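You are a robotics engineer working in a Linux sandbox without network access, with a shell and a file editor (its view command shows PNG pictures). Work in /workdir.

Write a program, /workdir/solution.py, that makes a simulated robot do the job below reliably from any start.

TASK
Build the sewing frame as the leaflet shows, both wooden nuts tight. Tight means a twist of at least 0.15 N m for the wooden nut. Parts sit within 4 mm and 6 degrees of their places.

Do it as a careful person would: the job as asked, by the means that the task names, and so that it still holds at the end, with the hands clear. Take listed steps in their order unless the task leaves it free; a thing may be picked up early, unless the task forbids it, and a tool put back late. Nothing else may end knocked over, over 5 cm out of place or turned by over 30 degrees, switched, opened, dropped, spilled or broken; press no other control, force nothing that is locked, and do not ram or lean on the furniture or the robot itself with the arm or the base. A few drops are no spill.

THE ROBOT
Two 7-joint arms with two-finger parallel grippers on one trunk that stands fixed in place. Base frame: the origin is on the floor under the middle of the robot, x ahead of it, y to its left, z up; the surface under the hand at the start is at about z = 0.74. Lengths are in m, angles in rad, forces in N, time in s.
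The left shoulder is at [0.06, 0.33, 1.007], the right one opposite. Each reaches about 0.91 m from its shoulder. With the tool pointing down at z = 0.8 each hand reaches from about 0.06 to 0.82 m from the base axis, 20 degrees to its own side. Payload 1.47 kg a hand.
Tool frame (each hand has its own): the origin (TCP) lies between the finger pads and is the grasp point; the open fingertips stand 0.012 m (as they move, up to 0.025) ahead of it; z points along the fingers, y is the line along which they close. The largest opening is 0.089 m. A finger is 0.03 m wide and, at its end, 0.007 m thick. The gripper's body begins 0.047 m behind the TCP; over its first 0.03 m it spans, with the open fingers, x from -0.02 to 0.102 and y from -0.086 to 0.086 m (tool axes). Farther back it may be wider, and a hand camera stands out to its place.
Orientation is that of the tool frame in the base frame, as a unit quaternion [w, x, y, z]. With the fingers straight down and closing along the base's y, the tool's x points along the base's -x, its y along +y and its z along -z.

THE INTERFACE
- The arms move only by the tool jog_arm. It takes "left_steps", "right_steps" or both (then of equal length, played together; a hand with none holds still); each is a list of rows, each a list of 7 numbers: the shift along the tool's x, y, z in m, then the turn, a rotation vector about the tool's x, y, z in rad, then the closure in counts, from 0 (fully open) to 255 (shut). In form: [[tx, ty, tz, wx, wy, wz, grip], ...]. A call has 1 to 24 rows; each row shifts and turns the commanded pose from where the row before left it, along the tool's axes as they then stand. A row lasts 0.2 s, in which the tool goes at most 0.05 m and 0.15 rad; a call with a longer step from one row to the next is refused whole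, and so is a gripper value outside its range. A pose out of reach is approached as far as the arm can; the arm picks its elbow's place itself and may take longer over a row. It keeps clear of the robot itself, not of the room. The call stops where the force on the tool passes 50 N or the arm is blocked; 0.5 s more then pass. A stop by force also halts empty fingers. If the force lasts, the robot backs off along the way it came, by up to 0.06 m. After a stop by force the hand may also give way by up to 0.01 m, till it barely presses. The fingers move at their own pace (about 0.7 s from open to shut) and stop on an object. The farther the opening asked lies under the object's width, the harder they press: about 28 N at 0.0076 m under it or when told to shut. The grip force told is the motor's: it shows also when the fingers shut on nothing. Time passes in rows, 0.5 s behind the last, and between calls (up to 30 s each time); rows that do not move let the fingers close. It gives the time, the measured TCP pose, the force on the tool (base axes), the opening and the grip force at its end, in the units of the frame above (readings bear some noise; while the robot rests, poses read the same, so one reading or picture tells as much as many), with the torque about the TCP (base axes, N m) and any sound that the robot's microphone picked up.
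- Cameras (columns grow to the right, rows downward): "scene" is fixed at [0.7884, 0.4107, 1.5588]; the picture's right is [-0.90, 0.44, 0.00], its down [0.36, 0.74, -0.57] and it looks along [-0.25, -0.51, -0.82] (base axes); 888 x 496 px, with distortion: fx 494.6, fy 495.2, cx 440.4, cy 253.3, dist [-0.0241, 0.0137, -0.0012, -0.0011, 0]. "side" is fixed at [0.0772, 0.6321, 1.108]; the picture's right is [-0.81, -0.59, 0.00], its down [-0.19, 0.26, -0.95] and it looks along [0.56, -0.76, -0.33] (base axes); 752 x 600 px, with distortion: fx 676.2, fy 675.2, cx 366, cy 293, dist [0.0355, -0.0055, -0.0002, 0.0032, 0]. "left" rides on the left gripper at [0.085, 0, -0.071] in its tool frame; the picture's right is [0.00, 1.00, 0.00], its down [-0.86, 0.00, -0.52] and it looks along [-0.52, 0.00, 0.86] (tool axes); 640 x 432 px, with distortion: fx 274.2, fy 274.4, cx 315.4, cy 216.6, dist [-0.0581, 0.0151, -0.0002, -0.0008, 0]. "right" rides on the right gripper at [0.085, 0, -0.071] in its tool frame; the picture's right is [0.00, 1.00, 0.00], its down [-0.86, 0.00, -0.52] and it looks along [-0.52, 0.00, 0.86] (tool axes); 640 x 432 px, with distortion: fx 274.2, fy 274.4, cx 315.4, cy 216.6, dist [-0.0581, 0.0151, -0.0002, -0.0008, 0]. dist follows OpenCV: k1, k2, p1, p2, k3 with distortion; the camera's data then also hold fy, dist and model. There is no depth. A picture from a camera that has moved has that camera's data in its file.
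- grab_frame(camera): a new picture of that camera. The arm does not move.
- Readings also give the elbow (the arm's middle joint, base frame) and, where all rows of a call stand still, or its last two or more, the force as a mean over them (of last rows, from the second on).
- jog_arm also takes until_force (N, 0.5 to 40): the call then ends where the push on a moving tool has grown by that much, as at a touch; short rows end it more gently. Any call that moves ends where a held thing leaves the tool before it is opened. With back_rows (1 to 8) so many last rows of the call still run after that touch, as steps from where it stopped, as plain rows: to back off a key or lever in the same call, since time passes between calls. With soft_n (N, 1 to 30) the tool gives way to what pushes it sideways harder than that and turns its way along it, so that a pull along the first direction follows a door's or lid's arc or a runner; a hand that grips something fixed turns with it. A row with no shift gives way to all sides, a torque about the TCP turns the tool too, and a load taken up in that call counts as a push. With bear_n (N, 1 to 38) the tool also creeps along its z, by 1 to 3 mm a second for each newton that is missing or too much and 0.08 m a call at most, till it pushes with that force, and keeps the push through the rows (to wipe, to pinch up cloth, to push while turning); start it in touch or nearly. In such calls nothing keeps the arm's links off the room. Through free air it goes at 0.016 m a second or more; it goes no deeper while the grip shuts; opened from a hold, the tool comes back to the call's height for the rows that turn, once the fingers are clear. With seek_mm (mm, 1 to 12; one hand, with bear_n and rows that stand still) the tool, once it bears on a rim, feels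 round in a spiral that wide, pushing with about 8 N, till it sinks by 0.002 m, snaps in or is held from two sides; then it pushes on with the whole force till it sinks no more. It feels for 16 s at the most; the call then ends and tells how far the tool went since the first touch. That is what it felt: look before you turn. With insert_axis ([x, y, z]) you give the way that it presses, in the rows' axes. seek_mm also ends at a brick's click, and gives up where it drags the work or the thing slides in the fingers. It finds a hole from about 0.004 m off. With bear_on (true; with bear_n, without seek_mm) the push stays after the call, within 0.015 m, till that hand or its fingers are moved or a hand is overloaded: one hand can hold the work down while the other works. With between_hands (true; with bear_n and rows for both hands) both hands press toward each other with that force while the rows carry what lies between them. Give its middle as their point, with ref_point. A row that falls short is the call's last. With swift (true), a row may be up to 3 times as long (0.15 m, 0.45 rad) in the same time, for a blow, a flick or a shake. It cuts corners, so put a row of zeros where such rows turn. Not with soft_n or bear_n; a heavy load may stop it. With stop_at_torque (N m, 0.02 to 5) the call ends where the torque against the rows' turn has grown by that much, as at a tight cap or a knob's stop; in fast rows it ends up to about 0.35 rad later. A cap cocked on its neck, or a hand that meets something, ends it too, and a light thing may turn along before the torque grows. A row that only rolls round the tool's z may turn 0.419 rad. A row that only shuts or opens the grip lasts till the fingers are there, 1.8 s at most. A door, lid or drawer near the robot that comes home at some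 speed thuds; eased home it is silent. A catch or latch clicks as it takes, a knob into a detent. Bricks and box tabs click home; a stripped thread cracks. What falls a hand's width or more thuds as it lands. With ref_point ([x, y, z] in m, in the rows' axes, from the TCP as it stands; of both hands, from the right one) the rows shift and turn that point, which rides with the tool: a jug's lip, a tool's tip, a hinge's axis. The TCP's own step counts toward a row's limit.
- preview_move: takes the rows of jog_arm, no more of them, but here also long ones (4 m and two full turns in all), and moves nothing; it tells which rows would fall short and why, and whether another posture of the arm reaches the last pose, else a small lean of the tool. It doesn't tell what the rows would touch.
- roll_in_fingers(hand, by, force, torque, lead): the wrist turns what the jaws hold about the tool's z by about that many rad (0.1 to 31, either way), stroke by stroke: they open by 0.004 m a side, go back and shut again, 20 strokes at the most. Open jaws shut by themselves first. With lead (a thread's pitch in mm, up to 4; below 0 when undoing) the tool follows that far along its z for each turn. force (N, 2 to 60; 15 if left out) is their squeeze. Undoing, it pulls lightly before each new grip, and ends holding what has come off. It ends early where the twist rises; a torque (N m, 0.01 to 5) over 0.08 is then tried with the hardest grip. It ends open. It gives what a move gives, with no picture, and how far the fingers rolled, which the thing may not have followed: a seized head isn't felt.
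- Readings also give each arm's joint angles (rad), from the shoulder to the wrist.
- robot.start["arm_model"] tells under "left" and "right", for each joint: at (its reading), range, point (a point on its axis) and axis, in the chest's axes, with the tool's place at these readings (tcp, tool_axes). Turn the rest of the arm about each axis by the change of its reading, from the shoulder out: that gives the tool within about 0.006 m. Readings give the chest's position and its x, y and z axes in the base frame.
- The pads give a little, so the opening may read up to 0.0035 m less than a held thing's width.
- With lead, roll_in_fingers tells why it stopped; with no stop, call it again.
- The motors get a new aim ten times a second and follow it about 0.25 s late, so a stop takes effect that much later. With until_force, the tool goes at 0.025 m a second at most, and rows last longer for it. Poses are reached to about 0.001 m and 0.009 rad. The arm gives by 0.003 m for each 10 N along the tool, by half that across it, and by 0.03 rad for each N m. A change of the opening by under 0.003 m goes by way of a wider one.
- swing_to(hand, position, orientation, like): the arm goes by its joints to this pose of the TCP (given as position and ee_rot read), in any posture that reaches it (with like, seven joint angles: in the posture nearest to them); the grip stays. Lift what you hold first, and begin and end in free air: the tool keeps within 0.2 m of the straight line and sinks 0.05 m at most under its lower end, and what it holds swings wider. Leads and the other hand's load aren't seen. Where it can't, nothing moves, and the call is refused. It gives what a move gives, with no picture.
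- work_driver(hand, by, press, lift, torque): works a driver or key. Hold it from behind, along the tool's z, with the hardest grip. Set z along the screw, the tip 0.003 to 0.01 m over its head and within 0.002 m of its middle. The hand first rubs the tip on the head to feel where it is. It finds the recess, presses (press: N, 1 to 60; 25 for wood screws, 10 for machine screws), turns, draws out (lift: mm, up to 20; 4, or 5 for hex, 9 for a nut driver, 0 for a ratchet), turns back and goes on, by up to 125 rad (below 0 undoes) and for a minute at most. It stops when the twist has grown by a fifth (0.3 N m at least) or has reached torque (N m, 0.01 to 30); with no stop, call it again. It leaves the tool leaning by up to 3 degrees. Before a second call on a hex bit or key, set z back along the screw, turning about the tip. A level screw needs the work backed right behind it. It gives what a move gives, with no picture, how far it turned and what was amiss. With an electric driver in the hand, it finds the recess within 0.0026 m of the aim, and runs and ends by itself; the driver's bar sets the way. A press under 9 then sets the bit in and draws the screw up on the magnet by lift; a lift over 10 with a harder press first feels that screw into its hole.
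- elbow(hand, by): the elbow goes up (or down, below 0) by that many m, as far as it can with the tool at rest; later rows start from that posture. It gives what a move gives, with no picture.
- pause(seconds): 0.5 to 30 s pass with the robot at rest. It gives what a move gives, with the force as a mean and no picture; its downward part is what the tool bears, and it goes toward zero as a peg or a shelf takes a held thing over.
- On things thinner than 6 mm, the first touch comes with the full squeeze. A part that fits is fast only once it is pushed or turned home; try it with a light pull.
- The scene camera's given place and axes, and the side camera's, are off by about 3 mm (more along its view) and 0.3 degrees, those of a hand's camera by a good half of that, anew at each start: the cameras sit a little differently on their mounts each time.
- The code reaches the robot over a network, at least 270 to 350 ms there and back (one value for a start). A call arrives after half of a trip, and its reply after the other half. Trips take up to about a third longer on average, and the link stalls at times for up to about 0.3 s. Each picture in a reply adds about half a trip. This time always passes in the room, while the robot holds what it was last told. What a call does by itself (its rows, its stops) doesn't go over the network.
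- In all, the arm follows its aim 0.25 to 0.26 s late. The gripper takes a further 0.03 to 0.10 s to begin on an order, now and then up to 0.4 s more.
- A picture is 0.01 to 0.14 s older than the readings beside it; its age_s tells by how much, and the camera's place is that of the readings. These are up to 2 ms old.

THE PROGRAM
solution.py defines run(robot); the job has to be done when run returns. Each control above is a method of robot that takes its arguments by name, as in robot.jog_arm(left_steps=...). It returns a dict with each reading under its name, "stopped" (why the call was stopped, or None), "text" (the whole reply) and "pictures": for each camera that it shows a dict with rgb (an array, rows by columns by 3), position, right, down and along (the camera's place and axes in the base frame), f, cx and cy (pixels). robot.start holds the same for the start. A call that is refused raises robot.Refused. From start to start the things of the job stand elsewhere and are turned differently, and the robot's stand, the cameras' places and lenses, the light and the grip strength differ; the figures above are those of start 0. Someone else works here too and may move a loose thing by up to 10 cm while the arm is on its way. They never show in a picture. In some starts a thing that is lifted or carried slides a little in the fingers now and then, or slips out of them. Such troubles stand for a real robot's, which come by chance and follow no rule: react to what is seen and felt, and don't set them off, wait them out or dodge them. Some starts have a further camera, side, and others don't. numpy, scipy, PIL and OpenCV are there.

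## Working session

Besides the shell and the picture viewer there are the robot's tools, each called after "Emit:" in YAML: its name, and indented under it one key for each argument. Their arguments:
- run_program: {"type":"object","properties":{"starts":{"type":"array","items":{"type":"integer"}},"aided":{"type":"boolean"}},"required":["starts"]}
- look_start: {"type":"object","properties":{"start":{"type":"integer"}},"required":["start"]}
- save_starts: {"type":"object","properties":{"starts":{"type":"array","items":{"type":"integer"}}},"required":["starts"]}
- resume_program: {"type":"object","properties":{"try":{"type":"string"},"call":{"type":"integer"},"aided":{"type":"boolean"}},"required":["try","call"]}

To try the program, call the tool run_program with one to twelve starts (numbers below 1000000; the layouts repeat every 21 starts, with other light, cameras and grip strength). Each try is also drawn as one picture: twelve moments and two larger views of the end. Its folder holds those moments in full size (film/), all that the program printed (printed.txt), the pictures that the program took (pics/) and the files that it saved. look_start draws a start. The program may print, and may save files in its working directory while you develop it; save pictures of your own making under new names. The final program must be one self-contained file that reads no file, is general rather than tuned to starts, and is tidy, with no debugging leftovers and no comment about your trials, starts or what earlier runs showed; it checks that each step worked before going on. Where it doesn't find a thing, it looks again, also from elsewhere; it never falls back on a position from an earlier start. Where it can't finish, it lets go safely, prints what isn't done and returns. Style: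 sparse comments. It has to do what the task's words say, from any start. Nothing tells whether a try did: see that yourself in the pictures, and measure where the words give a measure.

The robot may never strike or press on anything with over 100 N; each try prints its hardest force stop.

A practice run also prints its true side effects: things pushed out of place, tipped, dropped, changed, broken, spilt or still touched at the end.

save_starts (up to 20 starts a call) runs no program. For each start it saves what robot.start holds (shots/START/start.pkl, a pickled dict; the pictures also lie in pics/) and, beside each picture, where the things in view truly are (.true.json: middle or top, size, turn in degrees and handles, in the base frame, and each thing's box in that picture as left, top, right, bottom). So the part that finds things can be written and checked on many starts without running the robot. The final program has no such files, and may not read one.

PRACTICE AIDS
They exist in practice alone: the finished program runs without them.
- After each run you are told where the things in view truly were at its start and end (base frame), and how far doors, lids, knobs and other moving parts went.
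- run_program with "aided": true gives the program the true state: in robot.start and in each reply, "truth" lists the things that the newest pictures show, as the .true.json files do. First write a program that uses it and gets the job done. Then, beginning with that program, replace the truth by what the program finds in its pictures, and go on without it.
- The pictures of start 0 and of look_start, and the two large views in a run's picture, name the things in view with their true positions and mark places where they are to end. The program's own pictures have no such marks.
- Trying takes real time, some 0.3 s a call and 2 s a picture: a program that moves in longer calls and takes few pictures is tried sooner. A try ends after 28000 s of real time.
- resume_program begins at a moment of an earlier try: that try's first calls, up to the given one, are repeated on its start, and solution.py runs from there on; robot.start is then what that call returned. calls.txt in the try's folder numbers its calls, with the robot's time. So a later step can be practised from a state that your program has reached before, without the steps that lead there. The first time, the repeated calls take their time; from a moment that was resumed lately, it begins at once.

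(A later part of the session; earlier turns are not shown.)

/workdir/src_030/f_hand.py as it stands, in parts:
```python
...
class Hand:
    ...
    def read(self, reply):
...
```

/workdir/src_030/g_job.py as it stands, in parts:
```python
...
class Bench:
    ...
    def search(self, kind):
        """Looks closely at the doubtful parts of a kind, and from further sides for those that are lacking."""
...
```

Emit:
run_program:
  starts: [140,141,142,143,144,145,146,147,148,149,150,151]

```text
start 140: the program ran to its end; ended at 960 s after 342 calls; force stops 0; side effects: none; picture: runs/030_start140/film.png
truly, at the start (base frame, m): frame bed middle [0.655, -0.011, 0.755], turned -90.0 degrees; upright middle [0.784, 0.049, 0.828], turned -159.0 degrees; upright middle [0.796, 0.12, 0.828], turned 28.0 degrees; crossbar middle [0.532, 0.031, 0.748], turned 89.0 degrees; gate strip middle [0.476, -0.043, 0.751], turned -85.0 degrees; sewing key middle [0.525, -0.24, 0.777], turned -90.0 degrees; cord peg middle [0.495, -0.161, 0.763], turned 37.0 degrees; sewing key middle [0.569, -0.24, 0.777], turned -90.0 degrees; cord peg middle [0.666, -0.302, 0.763], turned 94.0 degrees; sewing key middle [0.613, -0.24, 0.777], turned -90.0 degrees; cord peg middle [0.596, -0.307, 0.763], turned -111.0 degrees; wooden nut middle [0.512, 0.272, 0.747], turned -115.0 degrees; wooden nut middle [0.476, 0.087, 0.747], turned 0.0 degrees; miniature book middle [0.635, 0.315, 0.749], turned -87.0 degrees; upright block middle [0.695, 0.185, 0.755], turned -90.0 degrees; peg block middle [0.635, -0.24, 0.757], turned -90.0 degrees
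truly, at the end (base frame, m): frame bed middle [0.655, -0.011, 0.755], turned -90.0 degrees; upright middle [0.633, -0.126, 0.836], turned 177.0 degrees; upright middle [0.634, 0.104, 0.836], turned -3.0 degrees; crossbar middle [0.633, -0.011, 0.898], turned 90.0 degrees; gate strip middle [0.61, -0.011, 0.769], turned -90.0 degrees; sewing key middle [0.645, -0.011, 0.773], turned -91.0 degrees; cord peg middle [0.633, 0.044, 0.903], turned 21.0 degrees; sewing key middle [0.645, 0.043, 0.773], turned -90.0 degrees; cord peg middle [0.633, -0.011, 0.903], turned 95.0 degrees; sewing key middle [0.645, -0.066, 0.773], turned -90.0 degrees; cord peg middle [0.634, -0.066, 0.903], turned -111.0 degrees; wooden nut middle [0.634, 0.104, 0.913], turned -164.0 degrees; wooden nut middle [0.633, -0.126, 0.913], turned -129.0 degrees; endpaper sheet middle [0.06, -0.615, 1.06]; brown mailer right front ear middle [0.506, 0.492, 0.741], turned to -0.0 degrees (shut 90.0, open 0.0); cover of the sketches book middle [0.358, -0.615, 0.771], turned to -0.0 degrees (shut 0.0, open 178.0)
truly, parts that move: brown mailer right inner wall turns from 90 (shut) to 0 (open) degrees: -0 at the start, -0 to -0 on the way, -0 at the end; brown mailer right front ear turns from 90 (shut) to 0 (open) degrees: -0 at the start, -0 to -0 on the way, -0 at the end; cover of the sketches book turns from 0 (shut) to 178 (open) degrees: -0 at the start, -0 to -0 on the way, -0 at the end; cover of the day book book turns from 0 (shut) to 178 (open) degrees: -0 at the start, -0 to -0 on the way, -0 at the end; brown mailer right wall top turns from 90 (shut) to 0 (open) degrees: -0 at the start, -0 to -0 on the way, -0 at the end
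The sewing frame is built.

start 141: the program ran to its end; ended at 1325 s after 590 calls; force stops 0; side effects: none; picture: runs/030_start141/film.png
truly, at the start (base frame, m): frame bed middle [0.411, -0.048, 0.755], turned -91.0 degrees; upright middle [0.534, 0.101, 0.828], turned 12.0 degrees; upright middle [0.247, 0.187, 0.828], turned 32.0 degrees; crossbar middle [0.284, -0.032, 0.748], turned -90.0 degrees; gate strip middle [0.235, -0.106, 0.751], turned 90.0 degrees; sewing key middle [0.286, -0.259, 0.777], turned -83.0 degrees; cord peg middle [0.324, -0.314, 0.763], turned -110.0 degrees; sewing key middle [0.33, -0.254, 0.777], turned -83.0 degrees; cord peg middle [0.214, -0.286, 0.763], turned -142.0 degrees; sewing key middle [0.374, -0.249, 0.777], turned -83.0 degrees; cord peg middle [0.507, -0.101, 0.763], turned 112.0 degrees; wooden nut middle [0.293, 0.288, 0.747], turned -165.0 degrees; wooden nut middle [0.331, 0.197, 0.747], turned 9.0 degrees; peg block middle [0.395, -0.246, 0.757], turned -83.0 degrees; upright block middle [0.445, 0.185, 0.755], turned -90.0 degrees; miniature book middle [0.385, 0.315, 0.749], turned -87.0 degrees
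truly, at the end (base frame, m): frame bed middle [0.41, -0.048, 0.755], turned -91.0 degrees; upright middle [0.386, -0.162, 0.836], turned -3.0 degrees; upright middle [0.391, 0.068, 0.836], turned -4.0 degrees; crossbar middle [0.388, -0.047, 0.898], turned -91.0 degrees; gate strip middle [0.366, -0.047, 0.769], turned 89.0 degrees; sewing key middle [0.401, 0.007, 0.773], turned -93.0 degrees; cord peg middle [0.389, 0.007, 0.903], turned -127.0 degrees; sewing key middle [0.4, -0.048, 0.773], turned -91.0 degrees; cord peg middle [0.387, -0.102, 0.903], turned -113.0 degrees; sewing key middle [0.399, -0.103, 0.773], turned -91.0 degrees; cord peg middle [0.388, -0.048, 0.903], turned 111.0 degrees; wooden nut middle [0.391, 0.068, 0.913], turned -179.0 degrees; wooden nut middle [0.386, -0.162, 0.913], turned -3.0 degrees; miniature book middle [0.385, 0.315, 0.749], turned -87.0 degrees; peg block middle [0.395, -0.246, 0.757], turned -83.0 degrees; brown mailer right inner wall middle [0.335, 0.419, 0.741], turned to -0.0 degrees (shut 90.0, open 0.0)
truly, parts that move: brown mailer right inner wall turns from 90 (shut) to 0 (open) degrees: -0 at the start, -0 to -0 on the way, -0 at the end; brown mailer right wall top turns from 90 (shut) to 0 (open) degrees: -0 at the start, -0 to -0 on the way, -0 at the end; cover of the sketches book turns from 0 (shut) to 178 (open) degrees: -0 at the start, -0 to -0 on the way, -0 at the end; cover of the day book book turns from 0 (shut) to 178 (open) degrees: -0 at the start, -0 to -0 on the way, -0 at the end
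The sewing frame is built.

start 142: the program ran to its end; ended at 1057 s after 386 calls; force stops 0; side effects: none; picture: runs/030_start142/film.png
truly, at the start (base frame, m): frame bed middle [0.603, -0.005, 0.755], turned -89.0 degrees; upright middle [0.707, 0.266, 0.828], turned -140.0 degrees; upright middle [0.63, 0.249, 0.828], turned 94.0 degrees; crossbar middle [0.485, -0.04, 0.748], turned -93.0 degrees; gate strip middle [0.417, -0.073, 0.751], turned -88.0 degrees; sewing key middle [0.435, -0.236, 0.777], turned -91.0 degrees; cord peg middle [0.732, -0.061, 0.763], turned 21.0 degrees; sewing key middle [0.479, -0.236, 0.777], turned -91.0 degrees; cord peg middle [0.73, -0.157, 0.763], turned -128.0 degrees; sewing key middle [0.523, -0.237, 0.777], turned -91.0 degrees; cord peg middle [0.725, 0.046, 0.763], turned -175.0 degrees; wooden nut middle [0.433, 0.154, 0.747], turned -9.0 degrees; wooden nut middle [0.501, 0.184, 0.747], turned -137.0 degrees; peg block middle [0.545, -0.237, 0.757], turned -91.0 degrees; upright block middle [0.645, 0.185, 0.755], turned -90.0 degrees; miniature book middle [0.585, 0.315, 0.749], turned -87.0 degrees
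truly, at the end (base frame, m): frame bed middle [0.603, -0.005, 0.755], turned -89.0 degrees; upright middle [0.583, -0.12, 0.836], turned 179.0 degrees; upright middle [0.579, 0.11, 0.836], turned 88.0 degrees; crossbar middle [0.58, -0.005, 0.898], turned -89.0 degrees; gate strip middle [0.558, -0.005, 0.769], turned -89.0 degrees; sewing key middle [0.593, -0.005, 0.773], turned -90.0 degrees; cord peg middle [0.58, -0.005, 0.903], turned 22.0 degrees; sewing key middle [0.592, 0.05, 0.773], turned -89.0 degrees; cord peg middle [0.581, -0.06, 0.903], turned -75.0 degrees; sewing key middle [0.593, -0.06, 0.773], turned -89.0 degrees; cord peg middle [0.579, 0.05, 0.903], turned 141.0 degrees; wooden nut middle [0.583, -0.12, 0.913], turned -41.0 degrees; wooden nut middle [0.579, 0.11, 0.913], turned -163.0 degrees; peg block middle [0.546, -0.238, 0.757], turned -91.0 degrees; brown mailer right front ear middle [0.456, 0.493, 0.741], turned to -0.0 degrees (shut 90.0, open 0.0); brown mailer right inner wall middle [0.535, 0.419, 0.741], turned to -0.0 degrees (shut 90.0, open 0.0)
truly, parts that move: brown mailer right front ear turns from 90 (shut) to 0 (open) degrees: -0 at the start, -0 to -0 on the way, -0 at the end; brown mailer right inner wall turns from 90 (shut) to 0 (open) degrees: -0 at the start, -0 to -0 on the way, -0 at the end; cover of the sketches book turns from 0 (shut) to 178 (open) degrees: -0 at the start, -0 to -0 on the way, -0 at the end; cover of the day book book turns from 0 (shut) to 178 (open) degrees: -0 at the start, -0 to -0 on the way, -0 at the end; brown mailer right wall top turns from 90 (shut) to 0 (open) degrees: -0 at the start, -0 to -0 on the way, -0 at the end; brown mailer right lid wing turns from 90 (shut)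 to 0 (open) degrees: 0 at the start, 0 to 0 on the way, 0 at the end
Trouble: the peg slipped out.
The sewing frame is built.

start 143: the program ran to its end; ended at 1145 s after 463 calls; force stops 0; side effects: none; picture: runs/030_start143/film.png
truly, at the start (base frame, m): frame bed middle [0.511, -0.012, 0.755], turned -92.0 degrees; upright middle [0.643, 0.282, 0.828], turned 34.0 degrees; upright middle [0.643, 0.089, 0.828], turned -16.0 degrees; crossbar middle [0.395, 0.055, 0.748], turned -92.0 degrees; gate strip middle [0.33, -0.009, 0.751], turned 104.0 degrees; sewing key middle [0.401, -0.254, 0.777], turned -82.0 degrees; cord peg middle [0.693, -0.291, 0.763], turned 8.0 degrees; sewing key middle [0.445, -0.248, 0.777], turned -82.0 degrees; cord peg middle [0.612, -0.128, 0.763], turned 61.0 degrees; sewing key middle [0.488, -0.242, 0.777], turned -82.0 degrees; cord peg middle [0.322, -0.149, 0.763], turned -163.0 degrees; wooden nut middle [0.331, 0.156, 0.747], turned 121.0 degrees; wooden nut middle [0.322, 0.288, 0.747], turned 148.0 degrees; peg block middle [0.51, -0.239, 0.757], turned -82.0 degrees; upright block middle [0.545, 0.185, 0.755], turned -90.0 degrees; miniature book middle [0.485, 0.315, 0.749], turned -87.0 degrees
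truly, at the end (base frame, m): frame bed middle [0.511, -0.012, 0.755], turned -92.0 degrees; upright middle [0.493, 0.104, 0.836], turned -5.0 degrees; upright middle [0.486, -0.126, 0.836], turned -4.0 degrees; crossbar middle [0.489, -0.012, 0.898], turned -92.0 degrees; gate strip middle [0.467, -0.011, 0.769], turned 88.0 degrees; sewing key middle [0.504, 0.044, 0.773], turned -91.0 degrees; cord peg middle [0.487, -0.066, 0.903], turned 20.0 degrees; sewing key middle [0.502, -0.011, 0.773], turned -92.0 degrees; cord peg middle [0.489, -0.011, 0.903], turned 149.0 degrees; sewing key middle [0.499, -0.066, 0.773], turned -92.0 degrees; cord peg middle [0.491, 0.043, 0.903], turned 165.0 degrees; wooden nut middle [0.486, -0.126, 0.913], turned 58.0 degrees; wooden nut middle [0.493, 0.104, 0.913], turned 84.0 degrees; miniature book middle [0.485, 0.315, 0.749], turned -87.0 degrees; brown mailer right inner wall middle [0.435, 0.419, 0.741], turned to -0.0 degrees (shut 90.0, open 0.0); brown mailer right wall top middle [0.435, 0.45, 0.741], turned to -0.0 degrees (shut 90.0, open 0.0)
truly, parts that move: brown mailer right inner wall turns from 90 (shut) to 0 (open) degrees: -0 at the start, -0 to -0 on the way, -0 at the end; brown mailer right wall top turns from 90 (shut) to 0 (open) degrees: -0 at the start, -0 to -0 on the way, -0 at the end; brown mailer right lid wing turns from 90 (shut) to 0 (open) degrees: 0 at the start, 0 to 0 on the way, 0 at the end
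Trouble: the crossbar isn't where it was.
The sewing frame is built.

start 144: the program ran to its end; ended at 1082 s after 382 calls; force stops 0; side effects: none; picture: runs/030_start144/film.png
truly, at the start (base frame, m): frame bed middle [0.643, -0.088, 0.755], turned -102.0 degrees; upright middle [0.453, 0.214, 0.828], turned 11.0 degrees; upright middle [0.471, 0.111, 0.828], turned -165.0 degrees; crossbar middle [0.484, -0.073, 0.748], turned -92.0 degrees; gate strip middle [0.421, -0.061, 0.751], turned -97.0 degrees; sewing key middle [0.498, -0.303, 0.777], turned -89.0 degrees; cord peg middle [0.8, -0.363, 0.763], turned -41.0 degrees; sewing key middle [0.542, -0.302, 0.777], turned -89.0 degrees; cord peg middle [0.515, -0.363, 0.763], turned 49.0 degrees; sewing key middle [0.586, -0.301, 0.777], turned -89.0 degrees; cord peg middle [0.495, -0.238, 0.763], turned -125.0 degrees; wooden nut middle [0.691, 0.253, 0.747], turned 12.0 degrees; wooden nut middle [0.519, 0.172, 0.747], turned -137.0 degrees; upright block middle [0.645, 0.135, 0.755], turned -90.0 degrees; miniature book middle [0.585, 0.265, 0.749], turned -87.0 degrees; peg block middle [0.608, -0.301, 0.757], turned -89.0 degrees
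truly, at the end (base frame, m): frame bed middle [0.643, -0.088, 0.755], turned -102.0 degrees; upright middle [0.645, 0.029, 0.836], turned -14.0 degrees; upright middle [0.599, -0.197, 0.836], turned 167.0 degrees; crossbar middle [0.621, -0.084, 0.898], turned -102.0 degrees; gate strip middle [0.6, -0.079, 0.769], turned -102.0 degrees; sewing key middle [0.634, -0.087, 0.773], turned -102.0 degrees; cord peg middle [0.621, -0.084, 0.903], turned -39.0 degrees; sewing key middle [0.645, -0.033, 0.773], turned -101.0 degrees; cord peg middle [0.61, -0.137, 0.903], turned 38.0 degrees; sewing key middle [0.623, -0.141, 0.773], turned -102.0 degrees; cord peg middle [0.632, -0.029, 0.903], turned -122.0 degrees; wooden nut middle [0.645, 0.029, 0.913], turned -37.0 degrees; wooden nut middle [0.599, -0.197, 0.913], turned -177.0 degrees; brown mailer right front ear middle [0.456, 0.443, 0.741], turned to -0.0 degrees (shut 90.0, open 0.0); brown mailer right inner wall middle [0.535, 0.369, 0.741], turned to -0.0 degrees (shut 90.0, open 0.0); brown mailer right wall top middle [0.535, 0.4, 0.741], turned to -0.0 degrees (shut 90.0, open 0.0)
truly, parts that move: brown mailer right front ear turns from 90 (shut) to 0 (open) degrees: -0 at the start, -0 to -0 on the way, -0 at the end; brown mailer right inner wall turns from 90 (shut) to 0 (open) degrees: -0 at the start, -0 to -0 on the way, -0 at the end; brown mailer right wall top turns from 90 (shut) to 0 (open) degrees: -0 at the start, -0 to -0 on the way, -0 at the end; cover of the sketches book turns from 0 (shut) to 178 (open) degrees: -0 at the start, -0 to -0 on the way, -0 at the end; cover of the day book book turns from 0 (shut) to 178 (open) degrees: -0 at the start, -0 to -0 on the way, -0 at the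 end; brown mailer right lid wing turns from 90 (shut) to 0 (open) degrees: 0 at the start, 0 to 0 on the way, 0 at the end
Trouble: the nut slipped out.
The sewing frame is built.

start 145: the program ran to its end; ended at 942 s after 319 calls; force stops 0; side effects: none; picture: runs/030_start145/film.png
truly, at the start (base frame, m): frame bed middle [0.692, -0.061, 0.755], turned -90.0 degrees; upright middle [0.797, -0.065, 0.828], turned -72.0 degrees; upright middle [0.584, 0.104, 0.828], turned -110.0 degrees; crossbar middle [0.583, -0.097, 0.748], turned -87.0 degrees; gate strip middle [0.469, -0.163, 0.751], turned -92.0 degrees; sewing key middle [0.532, -0.348, 0.777], turned -82.0 degrees; cord peg middle [0.695, -0.238, 0.763], turned -171.0 degrees; sewing key middle [0.576, -0.342, 0.777], turned -82.0 degrees; cord peg middle [0.792, -0.131, 0.763], turned 22.0 degrees; sewing key middle [0.619, -0.336, 0.777], turned -82.0 degrees; cord peg middle [0.63, -0.247, 0.763], turned 85.0 degrees; wooden nut middle [0.525, 0.132, 0.747], turned 166.0 degrees; wooden nut middle [0.541, 0.293, 0.747], turned 162.0 degrees; peg block middle [0.641, -0.333, 0.757], turned -82.0 degrees; upright block middle [0.695, 0.135, 0.755], turned -90.0 degrees; miniature book middle [0.635, 0.265, 0.749], turned -87.0 degrees
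truly, at the end (base frame, m): frame bed middle [0.692, -0.061, 0.755], turned -90.0 degrees; upright middle [0.67, -0.176, 0.836], turned -93.0 degrees; upright middle [0.67, 0.054, 0.836], turned -93.0 degrees; crossbar middle [0.67, -0.061, 0.898], turned -90.0 degrees; gate strip middle [0.647, -0.061, 0.769], turned -90.0 degrees; sewing key middle [0.683, -0.061, 0.773], turned -90.0 degrees; cord peg middle [0.67, -0.117, 0.903], turned -166.0 degrees; sewing key middle [0.682, -0.006, 0.773], turned -90.0 degrees; cord peg middle [0.669, -0.062, 0.903], turned 82.0 degrees; sewing key middle [0.682, -0.116, 0.773], turned -91.0 degrees; cord peg middle [0.67, -0.007, 0.903], turned 85.0 degrees; wooden nut middle [0.67, -0.176, 0.913], turned 148.0 degrees; wooden nut middle [0.67, 0.054, 0.913], turned 136.0 degrees; brown mailer right front ear middle [0.506, 0.443, 0.741], turned to -0.0 degrees (shut 90.0, open 0.0); endpaper sheet middle [0.06, -0.665, 1.06]
truly, parts that move: brown mailer right front ear turns from 90 (shut) to 0 (open) degrees: -0 at the start, -0 to -0 on the way, -0 at the end; brown mailer right inner wall turns from 90 (shut) to 0 (open) degrees: -0 at the start, -0 to -0 on the way, -0 at the end; brown mailer right lid wing turns from 90 (shut) to 0 (open) degrees: 0 at the start, 0 to 0 on the way, 0 at the end; brown mailer right wall top turns from 90 (shut) to 0 (open) degrees: -0 at the start, -0 to -0 on the way, -0 at the end; cover of the sketches book turns from 0 (shut) to 178 (open) degrees: -0 at the start, -0 to -0 on the way, -0 at the end; cover of the day book book turns from 0 (shut) to 178 (open) degrees: -0 at the start, -0 to -0 on the way, -0 at the end
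The sewing frame is built.

start 146: the program ran to its end; ended at 1272 s after 473 calls; force stops 0; side effects: none; picture: runs/030_start146/film.png
truly, at the start (base frame, m): frame bed middle [0.522, -0.059, 0.755], turned -90.0 degrees; upright middle [0.581, 0.105, 0.768], turned -124.0 degrees; upright middle [0.423, 0.199, 0.828], turned -86.0 degrees; crossbar middle [0.394, -0.015, 0.748], turned -92.0 degrees; gate strip middle [0.32, -0.035, 0.751], turned -92.0 degrees; sewing key middle [0.332, -0.246, 0.777], turned -90.0 degrees; cord peg middle [0.635, -0.117, 0.763], turned -46.0 degrees; sewing key middle [0.376, -0.245, 0.777], turned -90.0 degrees; cord peg middle [0.316, -0.169, 0.763], turned -100.0 degrees; sewing key middle [0.42, -0.245, 0.777], turned -90.0 degrees; cord peg middle [0.38, -0.323, 0.763], turned -81.0 degrees; wooden nut middle [0.375, 0.269, 0.747], turned 67.0 degrees; wooden nut middle [0.653, 0.146, 0.747], turned -10.0 degrees; upright block middle [0.543, 0.172, 0.755], turned -89.0 degrees; miniature book middle [0.485, 0.315, 0.749], turned -87.0 degrees; peg block middle [0.442, -0.245, 0.757], turned -90.0 degrees
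truly, at the end (base frame, m): frame bed middle [0.522, -0.059, 0.755], turned -90.0 degrees; upright middle [0.5, -0.174, 0.836], turned 177.0 degrees; upright middle [0.5, 0.056, 0.836], turned -92.0 degrees; crossbar middle [0.501, -0.058, 0.898], turned -90.0 degrees; gate strip middle [0.478, -0.059, 0.769], turned -90.0 degrees; sewing key middle [0.512, -0.059, 0.773], turned -90.0 degrees; cord peg middle [0.501, -0.059, 0.903], turned -46.0 degrees; sewing key middle [0.512, -0.005, 0.773], turned -90.0 degrees; cord peg middle [0.501, -0.004, 0.903], turned -100.0 degrees; sewing key middle [0.512, -0.115, 0.773], turned -90.0 degrees; cord peg middle [0.501, -0.114, 0.903], turned -96.0 degrees; wooden nut middle [0.5, 0.056, 0.913], turned 25.0 degrees; wooden nut middle [0.5, -0.174, 0.913], turned -163.0 degrees; peg block middle [0.444, -0.245, 0.757], turned -89.0 degrees; miniature book middle [0.485, 0.315, 0.749], turned -87.0 degrees; brown mailer right inner wall middle [0.435, 0.419, 0.741], turned to -0.0 degrees (shut 90.0, open 0.0)
truly, parts that move: brown mailer right inner wall turns from 90 (shut) to 0 (open) degrees: -0 at the start, -0 to -0 on the way, -0 at the end; cover of the sketches book turns from 0 (shut) to 178 (open) degrees: -0 at the start, -0 to -0 on the way, -0 at the end; brown mailer right wall top turns from 90 (shut) to 0 (open) degrees: -0 at the start, -0 to -0 on the way, -0 at the end; cover of the day book book turns from 0 (shut) to 178 (open) degrees: -0 at the start, -0 to -0 on the way, -0 at the end; brown mailer right lid wing turns from 90 (shut) to 0 (open) degrees: 0 at the start, 0 to 0 on the way, 0 at the end
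Trouble: the crossbar isn't where it was.
The sewing frame is built.

start 147: the program ran to its end; ended at 1887 s after 862 calls; force stops 0; side effects: none; picture: runs/030_start147/film.png
truly, at the start (base frame, m): frame bed middle [0.61, -0.02, 0.755], turned -89.0 degrees; upright middle [0.752, -0.016, 0.828], turned -149.0 degrees; upright middle [0.779, 0.228, 0.828], turned 9.0 degrees; crossbar middle [0.493, -0.023, 0.748], turned -88.0 degrees; gate strip middle [0.421, 0.046, 0.751], turned 93.0 degrees; sewing key middle [0.443, -0.25, 0.777], turned -84.0 degrees; cord peg middle [0.731, -0.083, 0.763], turned -124.0 degrees; sewing key middle [0.487, -0.245, 0.777], turned -84.0 degrees; cord peg middle [0.569, -0.325, 0.763], turned -122.0 degrees; sewing key middle [0.53, -0.241, 0.777], turned -84.0 degrees; cord peg middle [0.588, -0.202, 0.77], turned 84.0 degrees; wooden nut middle [0.474, 0.167, 0.747], turned -144.0 degrees; wooden nut middle [0.46, 0.244, 0.747], turned 35.0 degrees; peg block middle [0.552, -0.238, 0.757], turned -84.0 degrees; upright block middle [0.645, 0.185, 0.755], turned -90.0 degrees; miniature book middle [0.585, 0.315, 0.749], turned -87.0 degrees
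truly, at the end (base frame, m): frame bed middle [0.609, -0.02, 0.755], turned -89.0 degrees; upright middle [0.589, -0.136, 0.836], turned -177.0 degrees; upright middle [0.586, 0.094, 0.836], turned -2.0 degrees; crossbar middle [0.588, -0.02, 0.898], turned -89.0 degrees; gate strip middle [0.565, -0.021, 0.769], turned 91.0 degrees; sewing key middle [0.599, -0.02, 0.773], turned -89.0 degrees; cord peg middle [0.587, 0.034, 0.903], turned -93.0 degrees; sewing key middle [0.598, 0.035, 0.773], turned -89.0 degrees; cord peg middle [0.588, -0.02, 0.903], turned -122.0 degrees; sewing key middle [0.6, -0.076, 0.773], turned -89.0 degrees; cord peg middle [0.589, -0.075, 0.903], turned 87.0 degrees; wooden nut middle [0.589, -0.136, 0.913], turned -122.0 degrees; wooden nut middle [0.586, 0.094, 0.913], turned 6.0 degrees; peg block middle [0.552, -0.238, 0.757], turned -84.0 degrees; brown mailer right front ear middle [0.456, 0.493, 0.741], turned to -0.0 degrees (shut 90.0, open 0.0); brown mailer right inner wall middle [0.535, 0.419, 0.741], turned to -0.0 degrees (shut 90.0, open 0.0)
truly, parts that move: brown mailer right front ear turns from 90 (shut) to 0 (open) degrees: -0 at the start, -0 to -0 on the way, -0 at the end; brown mailer right inner wall turns from 90 (shut) to 0 (open) degrees: -0 at the start, -0 to -0 on the way, -0 at the end; cover of the sketches book turns from 0 (shut) to 178 (open) degrees: -0 at the start, -0 to -0 on the way, -0 at the end; cover of the day book book turns from 0 (shut) to 178 (open) degrees: -0 at the start, -0 to -0 on the way, -0 at the end; brown mailer right lid wing turns from 90 (shut) to 0 (open) degrees: 0 at the start, 0 to 0 on the way, 0 at the end; brown mailer right wall top turns from 90 (shut) to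 0 (open) degrees: -0 at the start, -0 to -0 on the way, -0 at the end
Trouble: the key sits askew in the fingers.
Trouble: the nut isn't where it was.
The sewing frame is built.

start 148: the program ran to its end; ended at 1186 s after 450 calls; force stops 0; side effects: none; picture: runs/030_start148/film.png
truly, at the start (base frame, m): frame bed middle [0.64, -0.071, 0.755], turned -96.0 degrees; upright middle [0.494, 0.227, 0.828], turned 176.0 degrees; upright middle [0.646, 0.201, 0.828], turned -25.0 degrees; crossbar middle [0.504, -0.081, 0.748], turned -86.0 degrees; gate strip middle [0.448, -0.153, 0.751], turned -85.0 degrees; sewing key middle [0.475, -0.29, 0.777], turned -90.0 degrees; cord peg middle [0.667, -0.26, 0.771], turned -174.0 degrees; sewing key middle [0.519, -0.29, 0.777], turned -90.0 degrees; cord peg middle [0.655, -0.363, 0.763], turned 81.0 degrees; sewing key middle [0.563, -0.29, 0.777], turned -90.0 degrees; cord peg middle [0.512, -0.245, 0.763], turned 48.0 degrees; wooden nut middle [0.48, 0.139, 0.747], turned 175.0 degrees; wooden nut middle [0.432, -0.004, 0.747], turned 132.0 degrees; upright block middle [0.645, 0.135, 0.755], turned -90.0 degrees; peg block middle [0.585, -0.29, 0.757], turned -90.0 degrees; miniature book middle [0.585, 0.265, 0.749], turned -87.0 degrees
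truly, at the end (base frame, m): frame bed middle [0.64, -0.071, 0.755], turned -96.0 degrees; upright middle [0.607, -0.183, 0.836], turned 172.0 degrees; upright middle [0.629, 0.046, 0.836], turned -8.0 degrees; crossbar middle [0.618, -0.068, 0.898], turned -95.0 degrees; gate strip middle [0.594, -0.066, 0.769], turned -96.0 degrees; sewing key middle [0.636, -0.016, 0.773], turned -96.0 degrees; cord peg middle [0.623, -0.014, 0.903], turned -166.0 degrees; sewing key middle [0.629, -0.07, 0.773], turned -96.0 degrees; cord peg middle [0.619, -0.069, 0.903], turned 72.0 degrees; sewing key middle [0.624, -0.124, 0.773], turned -94.0 degrees; cord peg middle [0.613, -0.124, 0.903], turned 40.0 degrees; wooden nut middle [0.607, -0.183, 0.913], turned 95.0 degrees; wooden nut middle [0.629, 0.046, 0.913], turned 5.0 degrees; brown mailer right front ear middle [0.456, 0.443, 0.741], turned to -0.0 degrees (shut 90.0, open 0.0); brown mailer right inner wall middle [0.535, 0.369, 0.741], turned to -0.0 degrees (shut 90.0, open 0.0); brown mailer right wall top middle [0.535, 0.4, 0.741], turned to -0.0 degrees (shut 90.0, open 0.0)
truly, parts that move: cover of the sketches book turns from 0 (shut) to 178 (open) degrees: -0 at the start, -0 to -0 on the way, -0 at the end; brown mailer right front ear turns from 90 (shut) to 0 (open) degrees: -0 at the start, -0 to -0 on the way, -0 at the end; brown mailer right inner wall turns from 90 (shut) to 0 (open) degrees: -0 at the start, -0 to -0 on the way, -0 at the end; brown mailer right wall top turns from 90 (shut) to 0 (open) degrees: -0 at the start, -0 to -0 on the way, -0 at the end; brown mailer right lid wing turns from 90 (shut) to 0 (open) degrees: 0 at the start, 0 to 0 on the way, 0 at the end
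Trouble: the key slipped out.
Trouble: the nut isn't where it was.
The sewing frame is built.

start 149: the program ran to its end; ended at 1503 s after 679 calls; force stops 0; side effects: none; picture: runs/030_start149/film.png
truly, at the start (base frame, m): frame bed middle [0.424, -0.024, 0.755], turned -88.0 degrees; upright middle [0.54, 0.049, 0.828], turned -9.0 degrees; upright middle [0.555, 0.301, 0.828], turned -103.0 degrees; crossbar middle [0.308, 0.004, 0.748], turned -89.0 degrees; gate strip middle [0.224, 0.072, 0.751], turned -80.0 degrees; sewing key middle [0.247, -0.267, 0.777], turned -86.0 degrees; cord peg middle [0.616, -0.316, 0.763], turned -75.0 degrees; sewing key middle [0.291, -0.264, 0.777], turned -86.0 degrees; cord peg middle [0.32, -0.164, 0.763], turned -98.0 degrees; sewing key middle [0.334, -0.261, 0.777], turned -86.0 degrees; cord peg middle [0.242, -0.145, 0.763], turned 143.0 degrees; wooden nut middle [0.286, 0.272, 0.747], turned 164.0 degrees; wooden nut middle [0.302, 0.183, 0.747], turned -75.0 degrees; peg block middle [0.356, -0.26, 0.757], turned -86.0 degrees; upright block middle [0.445, 0.185, 0.755], turned -90.0 degrees; miniature book middle [0.385, 0.315, 0.749], turned -87.0 degrees
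truly, at the end (base frame, m): frame bed middle [0.424, -0.023, 0.755], turned -88.0 degrees; upright middle [0.405, -0.139, 0.836], turned 0.0 degrees; upright middle [0.397, 0.09, 0.836], turned -89.0 degrees; crossbar middle [0.4, -0.025, 0.898], turned -88.0 degrees; gate strip middle [0.379, -0.025, 0.769], turned -88.0 degrees; sewing key middle [0.414, -0.023, 0.773], turned -88.0 degrees; cord peg middle [0.399, -0.024, 0.903], turned -59.0 degrees; sewing key middle [0.412, 0.032, 0.773], turned -88.0 degrees; cord peg middle [0.401, -0.08, 0.903], turned -7.0 degrees; sewing key middle [0.416, -0.079, 0.773], turned -88.0 degrees; cord peg middle [0.397, 0.03, 0.903], turned 100.0 degrees; wooden nut middle [0.396, 0.09, 0.913], turned -178.0 degrees; wooden nut middle [0.404, -0.139, 0.913], turned -119.0 degrees; peg block middle [0.356, -0.26, 0.757], turned -86.0 degrees; miniature book middle [0.385, 0.315, 0.749], turned -87.0 degrees; brown mailer right inner wall middle [0.335, 0.419, 0.741], turned to -0.0 degrees (shut 90.0, open 0.0)
truly, parts that move: brown mailer right inner wall turns from 90 (shut) to 0 (open) degrees: -0 at the start, -0 to -0 on the way, -0 at the end; cover of the sketches book turns from 0 (shut) to 178 (open) degrees: -0 at the start, -0 to -0 on the way, -0 at the end; cover of the day book book turns from 0 (shut) to 178 (open) degrees: -0 at the start, -0 to -0 on the way, -0 at the end; brown mailer right lid wing turns from 90 (shut) to 0 (open) degrees: 0 at the start, 0 to 0 on the way, 0 at the end
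Trouble: the peg slipped out.
The sewing frame is built.

start 150: the program ran to its end; ended at 1355 s after 595 calls; force stops 0; side effects: none; picture: runs/030_start150/film.png
truly, at the start (base frame, m): frame bed middle [0.715, -0.13, 0.755], turned -90.0 degrees; upright middle [0.829, -0.078, 0.828], turned 46.0 degrees; upright middle [0.588, 0.101, 0.828], turned 162.0 degrees; crossbar middle [0.614, -0.11, 0.748], turned -92.0 degrees; gate strip middle [0.53, -0.136, 0.751], turned -90.0 degrees; sewing key middle [0.575, -0.34, 0.777], turned -90.0 degrees; cord peg middle [0.554, -0.255, 0.763], turned -72.0 degrees; sewing key middle [0.619, -0.34, 0.777], turned -90.0 degrees; cord peg middle [0.544, -0.419, 0.763], turned -2.0 degrees; sewing key middle [0.663, -0.34, 0.777], turned -90.0 degrees; cord peg middle [0.582, -0.396, 0.763], turned -179.0 degrees; wooden nut middle [0.552, 0.03, 0.747], turned 124.0 degrees; wooden nut middle [0.559, 0.199, 0.747], turned 125.0 degrees; miniature book middle [0.685, 0.215, 0.749], turned -87.0 degrees; brown mailer right inner wall middle [0.635, 0.319, 0.741], turned to -0.0 degrees (shut 90.0, open 0.0); brown mailer right front ear middle [0.556, 0.392, 0.741], turned to -0.0 degrees (shut 90.0, open 0.0)
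truly, at the end (base frame, m): frame bed middle [0.715, -0.13, 0.755], turned -90.0 degrees; upright middle [0.693, -0.016, 0.836], turned 88.0 degrees; upright middle [0.693, -0.245, 0.836], turned 177.0 degrees; crossbar middle [0.692, -0.13, 0.898], turned -90.0 degrees; gate strip middle [0.67, -0.13, 0.769], turned -90.0 degrees; sewing key middle [0.705, -0.185, 0.773], turned -90.0 degrees; cord peg middle [0.692, -0.185, 0.903], turned -73.0 degrees; sewing key middle [0.704, -0.076, 0.773], turned -90.0 degrees; cord peg middle [0.692, -0.13, 0.903], turned 43.0 degrees; sewing key middle [0.705, -0.13, 0.773], turned -88.0 degrees; cord peg middle [0.692, -0.075, 0.903], turned 1.0 degrees; wooden nut middle [0.693, -0.245, 0.913], turned 103.0 degrees; wooden nut middle [0.693, -0.016, 0.913], turned 74.0 degrees; brown mailer right front ear middle [0.556, 0.392, 0.741], turned to -0.0 degrees (shut 90.0, open 0.0)
truly, parts that move: brown mailer right inner wall turns from 90 (shut) to 0 (open) degrees: -0 at the start, -0 to -0 on the way, -0 at the end; brown mailer right front ear turns from 90 (shut) to 0 (open) degrees: -0 at the start, -0 to -0 on the way, -0 at the end; cover of the sketches book turns from 0 (shut) to 178 (open) degrees: -0 at the start, -0 to -0 on the way, -0 at the end; cover of the day book book turns from 0 (shut) to 178 (open) degrees: -0 at the start, -0 to -0 on the way, -0 at the end; brown mailer right wall top turns from 90 (shut) to 0 (open) degrees: -0 at the start, -0 to -0 on the way, -0 at the end
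The sewing frame is built.

start 151: the program ran to its end; ended at 1910 s after 855 calls; force stops 0; side effects: none; picture: runs/030_start151/film.png
truly, at the start (base frame, m): frame bed middle [0.616, -0.047, 0.755], turned -91.0 degrees; upright middle [0.759, -0.098, 0.828], turned -94.0 degrees; upright middle [0.758, 0.191, 0.828], turned -66.0 degrees; crossbar middle [0.497, -0.063, 0.748], turned -94.0 degrees; gate strip middle [0.448, 0.028, 0.751], turned 89.0 degrees; sewing key middle [0.427, -0.26, 0.777], turned -91.0 degrees; cord peg middle [0.417, -0.209, 0.763], turned -8.0 degrees; sewing key middle [0.471, -0.261, 0.777], turned -91.0 degrees; cord peg middle [0.764, -0.312, 0.763], turned -156.0 degrees; sewing key middle [0.515, -0.262, 0.777], turned -91.0 degrees; cord peg middle [0.72, -0.326, 0.763], turned 57.0 degrees; wooden nut middle [0.454, 0.237, 0.747], turned -47.0 degrees; wooden nut middle [0.734, 0.069, 0.747], turned -15.0 degrees; peg block middle [0.537, -0.263, 0.757], turned -91.0 degrees; upright block middle [0.645, 0.185, 0.755], turned -90.0 degrees; miniature book middle [0.585, 0.315, 0.749], turned -87.0 degrees
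truly, at the end (base frame, m): frame bed middle [0.615, -0.046, 0.755], turned -91.0 degrees; upright middle [0.592, -0.161, 0.836], turned -93.0 degrees; upright middle [0.595, 0.069, 0.836], turned -93.0 degrees; crossbar middle [0.594, -0.045, 0.898], turned -91.0 degrees; gate strip middle [0.57, -0.045, 0.769], turned -91.0 degrees; sewing key middle [0.607, 0.008, 0.773], turned -91.0 degrees; cord peg middle [0.593, -0.101, 0.903], turned -11.0 degrees; sewing key middle [0.605, -0.101, 0.773], turned -91.0 degrees; cord peg middle [0.595, 0.009, 0.903], turned -51.0 degrees; sewing key middle [0.606, -0.047, 0.773], turned -91.0 degrees; cord peg middle [0.594, -0.046, 0.903], turned 57.0 degrees; wooden nut middle [0.595, 0.069, 0.913], turned -84.0 degrees; wooden nut middle [0.592, -0.161, 0.913], turned 49.0 degrees; peg block middle [0.537, -0.263, 0.757], turned -91.0 degrees; brown mailer right front ear middle [0.456, 0.493, 0.741], turned to -0.0 degrees (shut 90.0, open 0.0); brown mailer right inner wall middle [0.535, 0.419, 0.741], turned to -0.0 degrees (shut 90.0, open 0.0)
truly, parts that move: brown mailer right front ear turns from 90 (shut) to 0 (open) degrees: -0 at the start, -0 to -0 on the way, -0 at the end; brown mailer right inner wall turns from 90 (shut) to 0 (open) degrees: -0 at the start, -0 to -0 on the way, -0 at the end; brown mailer right wall top turns from 90 (shut) to 0 (open) degrees: -0 at the start, -0 to -0 on the way, -0 at the end; cover of the sketches book turns from 0 (shut) to 178 (open) degrees: -0 at the start, -0 to -0 on the way, -0 at the end; cover of the day book book turns from 0 (shut) to 178 (open) degrees: -0 at the start, -0 to -0 on the way, -0 at the end
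Trouble: the strip slipped out.
Trouble: the strip slipped out.
Trouble: the strip was moved.
Trouble: the key slipped out.
The sewing frame is built.
```

```bash
cd /workdir; ls runs/030_start151; grep -m3 "roll" runs/030_start151/calls.txt | cut -c1-260; for d in runs/030_*; do echo "$d rolls $(grep -c roll_in $d/calls.txt) torque-stops $(grep -c 'rose to the torque\|torque grew' $d/calls.txt) cranks $(grep -c stop_at_torque $d/calls.txt)"; done
```

```text
calls.txt
film
film.png
pics
printed.txt
solution.py
503 1050.8 s roll_in_fingers
505 1101.4 s roll_in_fingers
507 1153.3 s roll_in_fingers
runs/030_start140 rolls 8 torque-stops 0 cranks 0
runs/030_start141 rolls 4 torque-stops 0 cranks 0
runs/030_start142 rolls 8 torque-stops 0 cranks 0
runs/030_start143 rolls 8 torque-stops 0 cranks 0
runs/030_start144 rolls 8 torque-stops 0 cranks 0
runs/030_start145 rolls 8 torque-stops 0 cranks 0
runs/030_start146 rolls 8 torque-stops 0 cranks 0
runs/030_start147 rolls 4 torque-stops 0 cranks 0
runs/030_start148 rolls 8 torque-stops 0 cranks 0
runs/030_start149 rolls 4 torque-stops 0 cranks 0
runs/030_start150 rolls 4 torque-stops 0 cranks 0
runs/030_start151 rolls 4 torque-stops 0 cranks 0
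```

View /workdir/runs/030_start151/film.png

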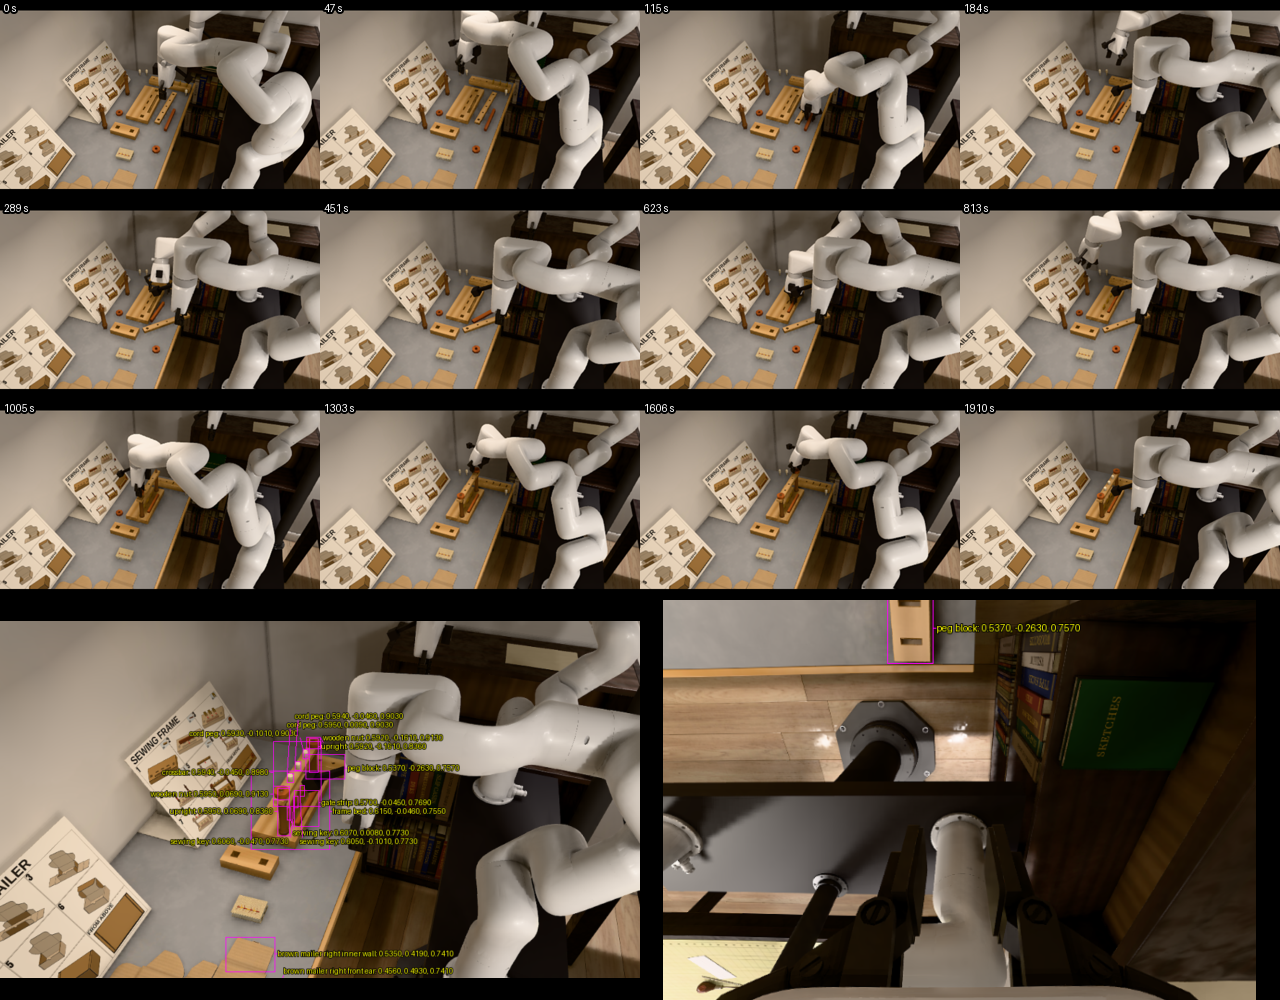

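```bash
cd /workdir; cat > t34.py <<'E'
import glob,re,numpy as np,sys
for f in sorted(glob.glob('runs/%s_*/log.txt'%sys.argv[1])):
    L=open(f).read().split('\n'); cur=[]
    for l in L:
        if l.startswith('> screw'):
            c=np.array(re.search(r'nut\[(.*?)\]',l)[1].split(),float); cur=[]; head=l[l.index(']')+1:]
        if 'stop_at_torque' in l:
            q=re.search(r'\} \[(.*?)\] F\[(.*?)\] M\[(.*?)\]',l); p=np.array(q[1].split(),float); F,M=(np.array(q[k].split(','),float) for k in (2,3))
            cur.append(('%.2f'%(M[2]+np.cross((p-c)/1e3,F)[2]))+'!'*('torque grew' in l))
        if l.startswith('< screw') and cur: print(f[5:17],head,len(cur),cur[5],cur[20],cur[-5:])
E
python t34.py '02[89]'; grep -h "stop_at_torque" runs/029_start129/log.txt | tail -2 | cut -c1-400
```

```text
028_start115  right cost 10.5 lean 20 w 39+14 53 0.05 -0.01 ['-0.01', '-0.01', '-0.07!', '-0.19!', '-0.23!']
028_start116  left cost 15.9 lean -20 w 39+14 53 0.02 0.03 ['0.03', '0.02', '-0.09!', '0.08!', '0.10!']
028_start117  left cost 10.3 lean 10 w 39+14 53 0.02 0.02 ['0.05', '0.04', '-0.06!', '-0.20!', '-0.21!']
028_start120  left cost 10.3 lean -20 w 39+14 54 -0.00 0.03 ['0.04', '0.10', '0.02!', '-0.25!', '-0.24!']
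029_start129  right cost 10.3 lean 20 w 39+14 54 0.00 0.01 ['0.04', '0.04', '-0.18!', '-0.26!', '-0.16!']
029_start130  left cost 11.2 lean 10 w 39+14 55 -0.02 0.00 ['0.02', '0.00', '0.14', '-0.20!', '-0.21!']
  #769 t1727 jog_ r n13 {'stop_at_torque': 0.23800000000000002} [689.0 -14.7 938.4] F[0.2, 1.9, 0.5] M[0.02, -0.02, -0.25] w37.9 q3 -0.09 q7 0.7 stopped in row 9 (right hand): the torque grew by the amount asked; the commanded pose is now the measured one
  #773 t1733 jog_ r n8 {'stop_at_torque': 0.23800000000000002} [690.4 -14.9 938.7] F[0.1, 1.2, -0.3] M[-0.03, -0.02, -0.16] w37.9 q3 -0.09 q7 0.7 stopped in row 2 (right hand): the torque grew by the amount asked; the commanded pose is now the measured one
```

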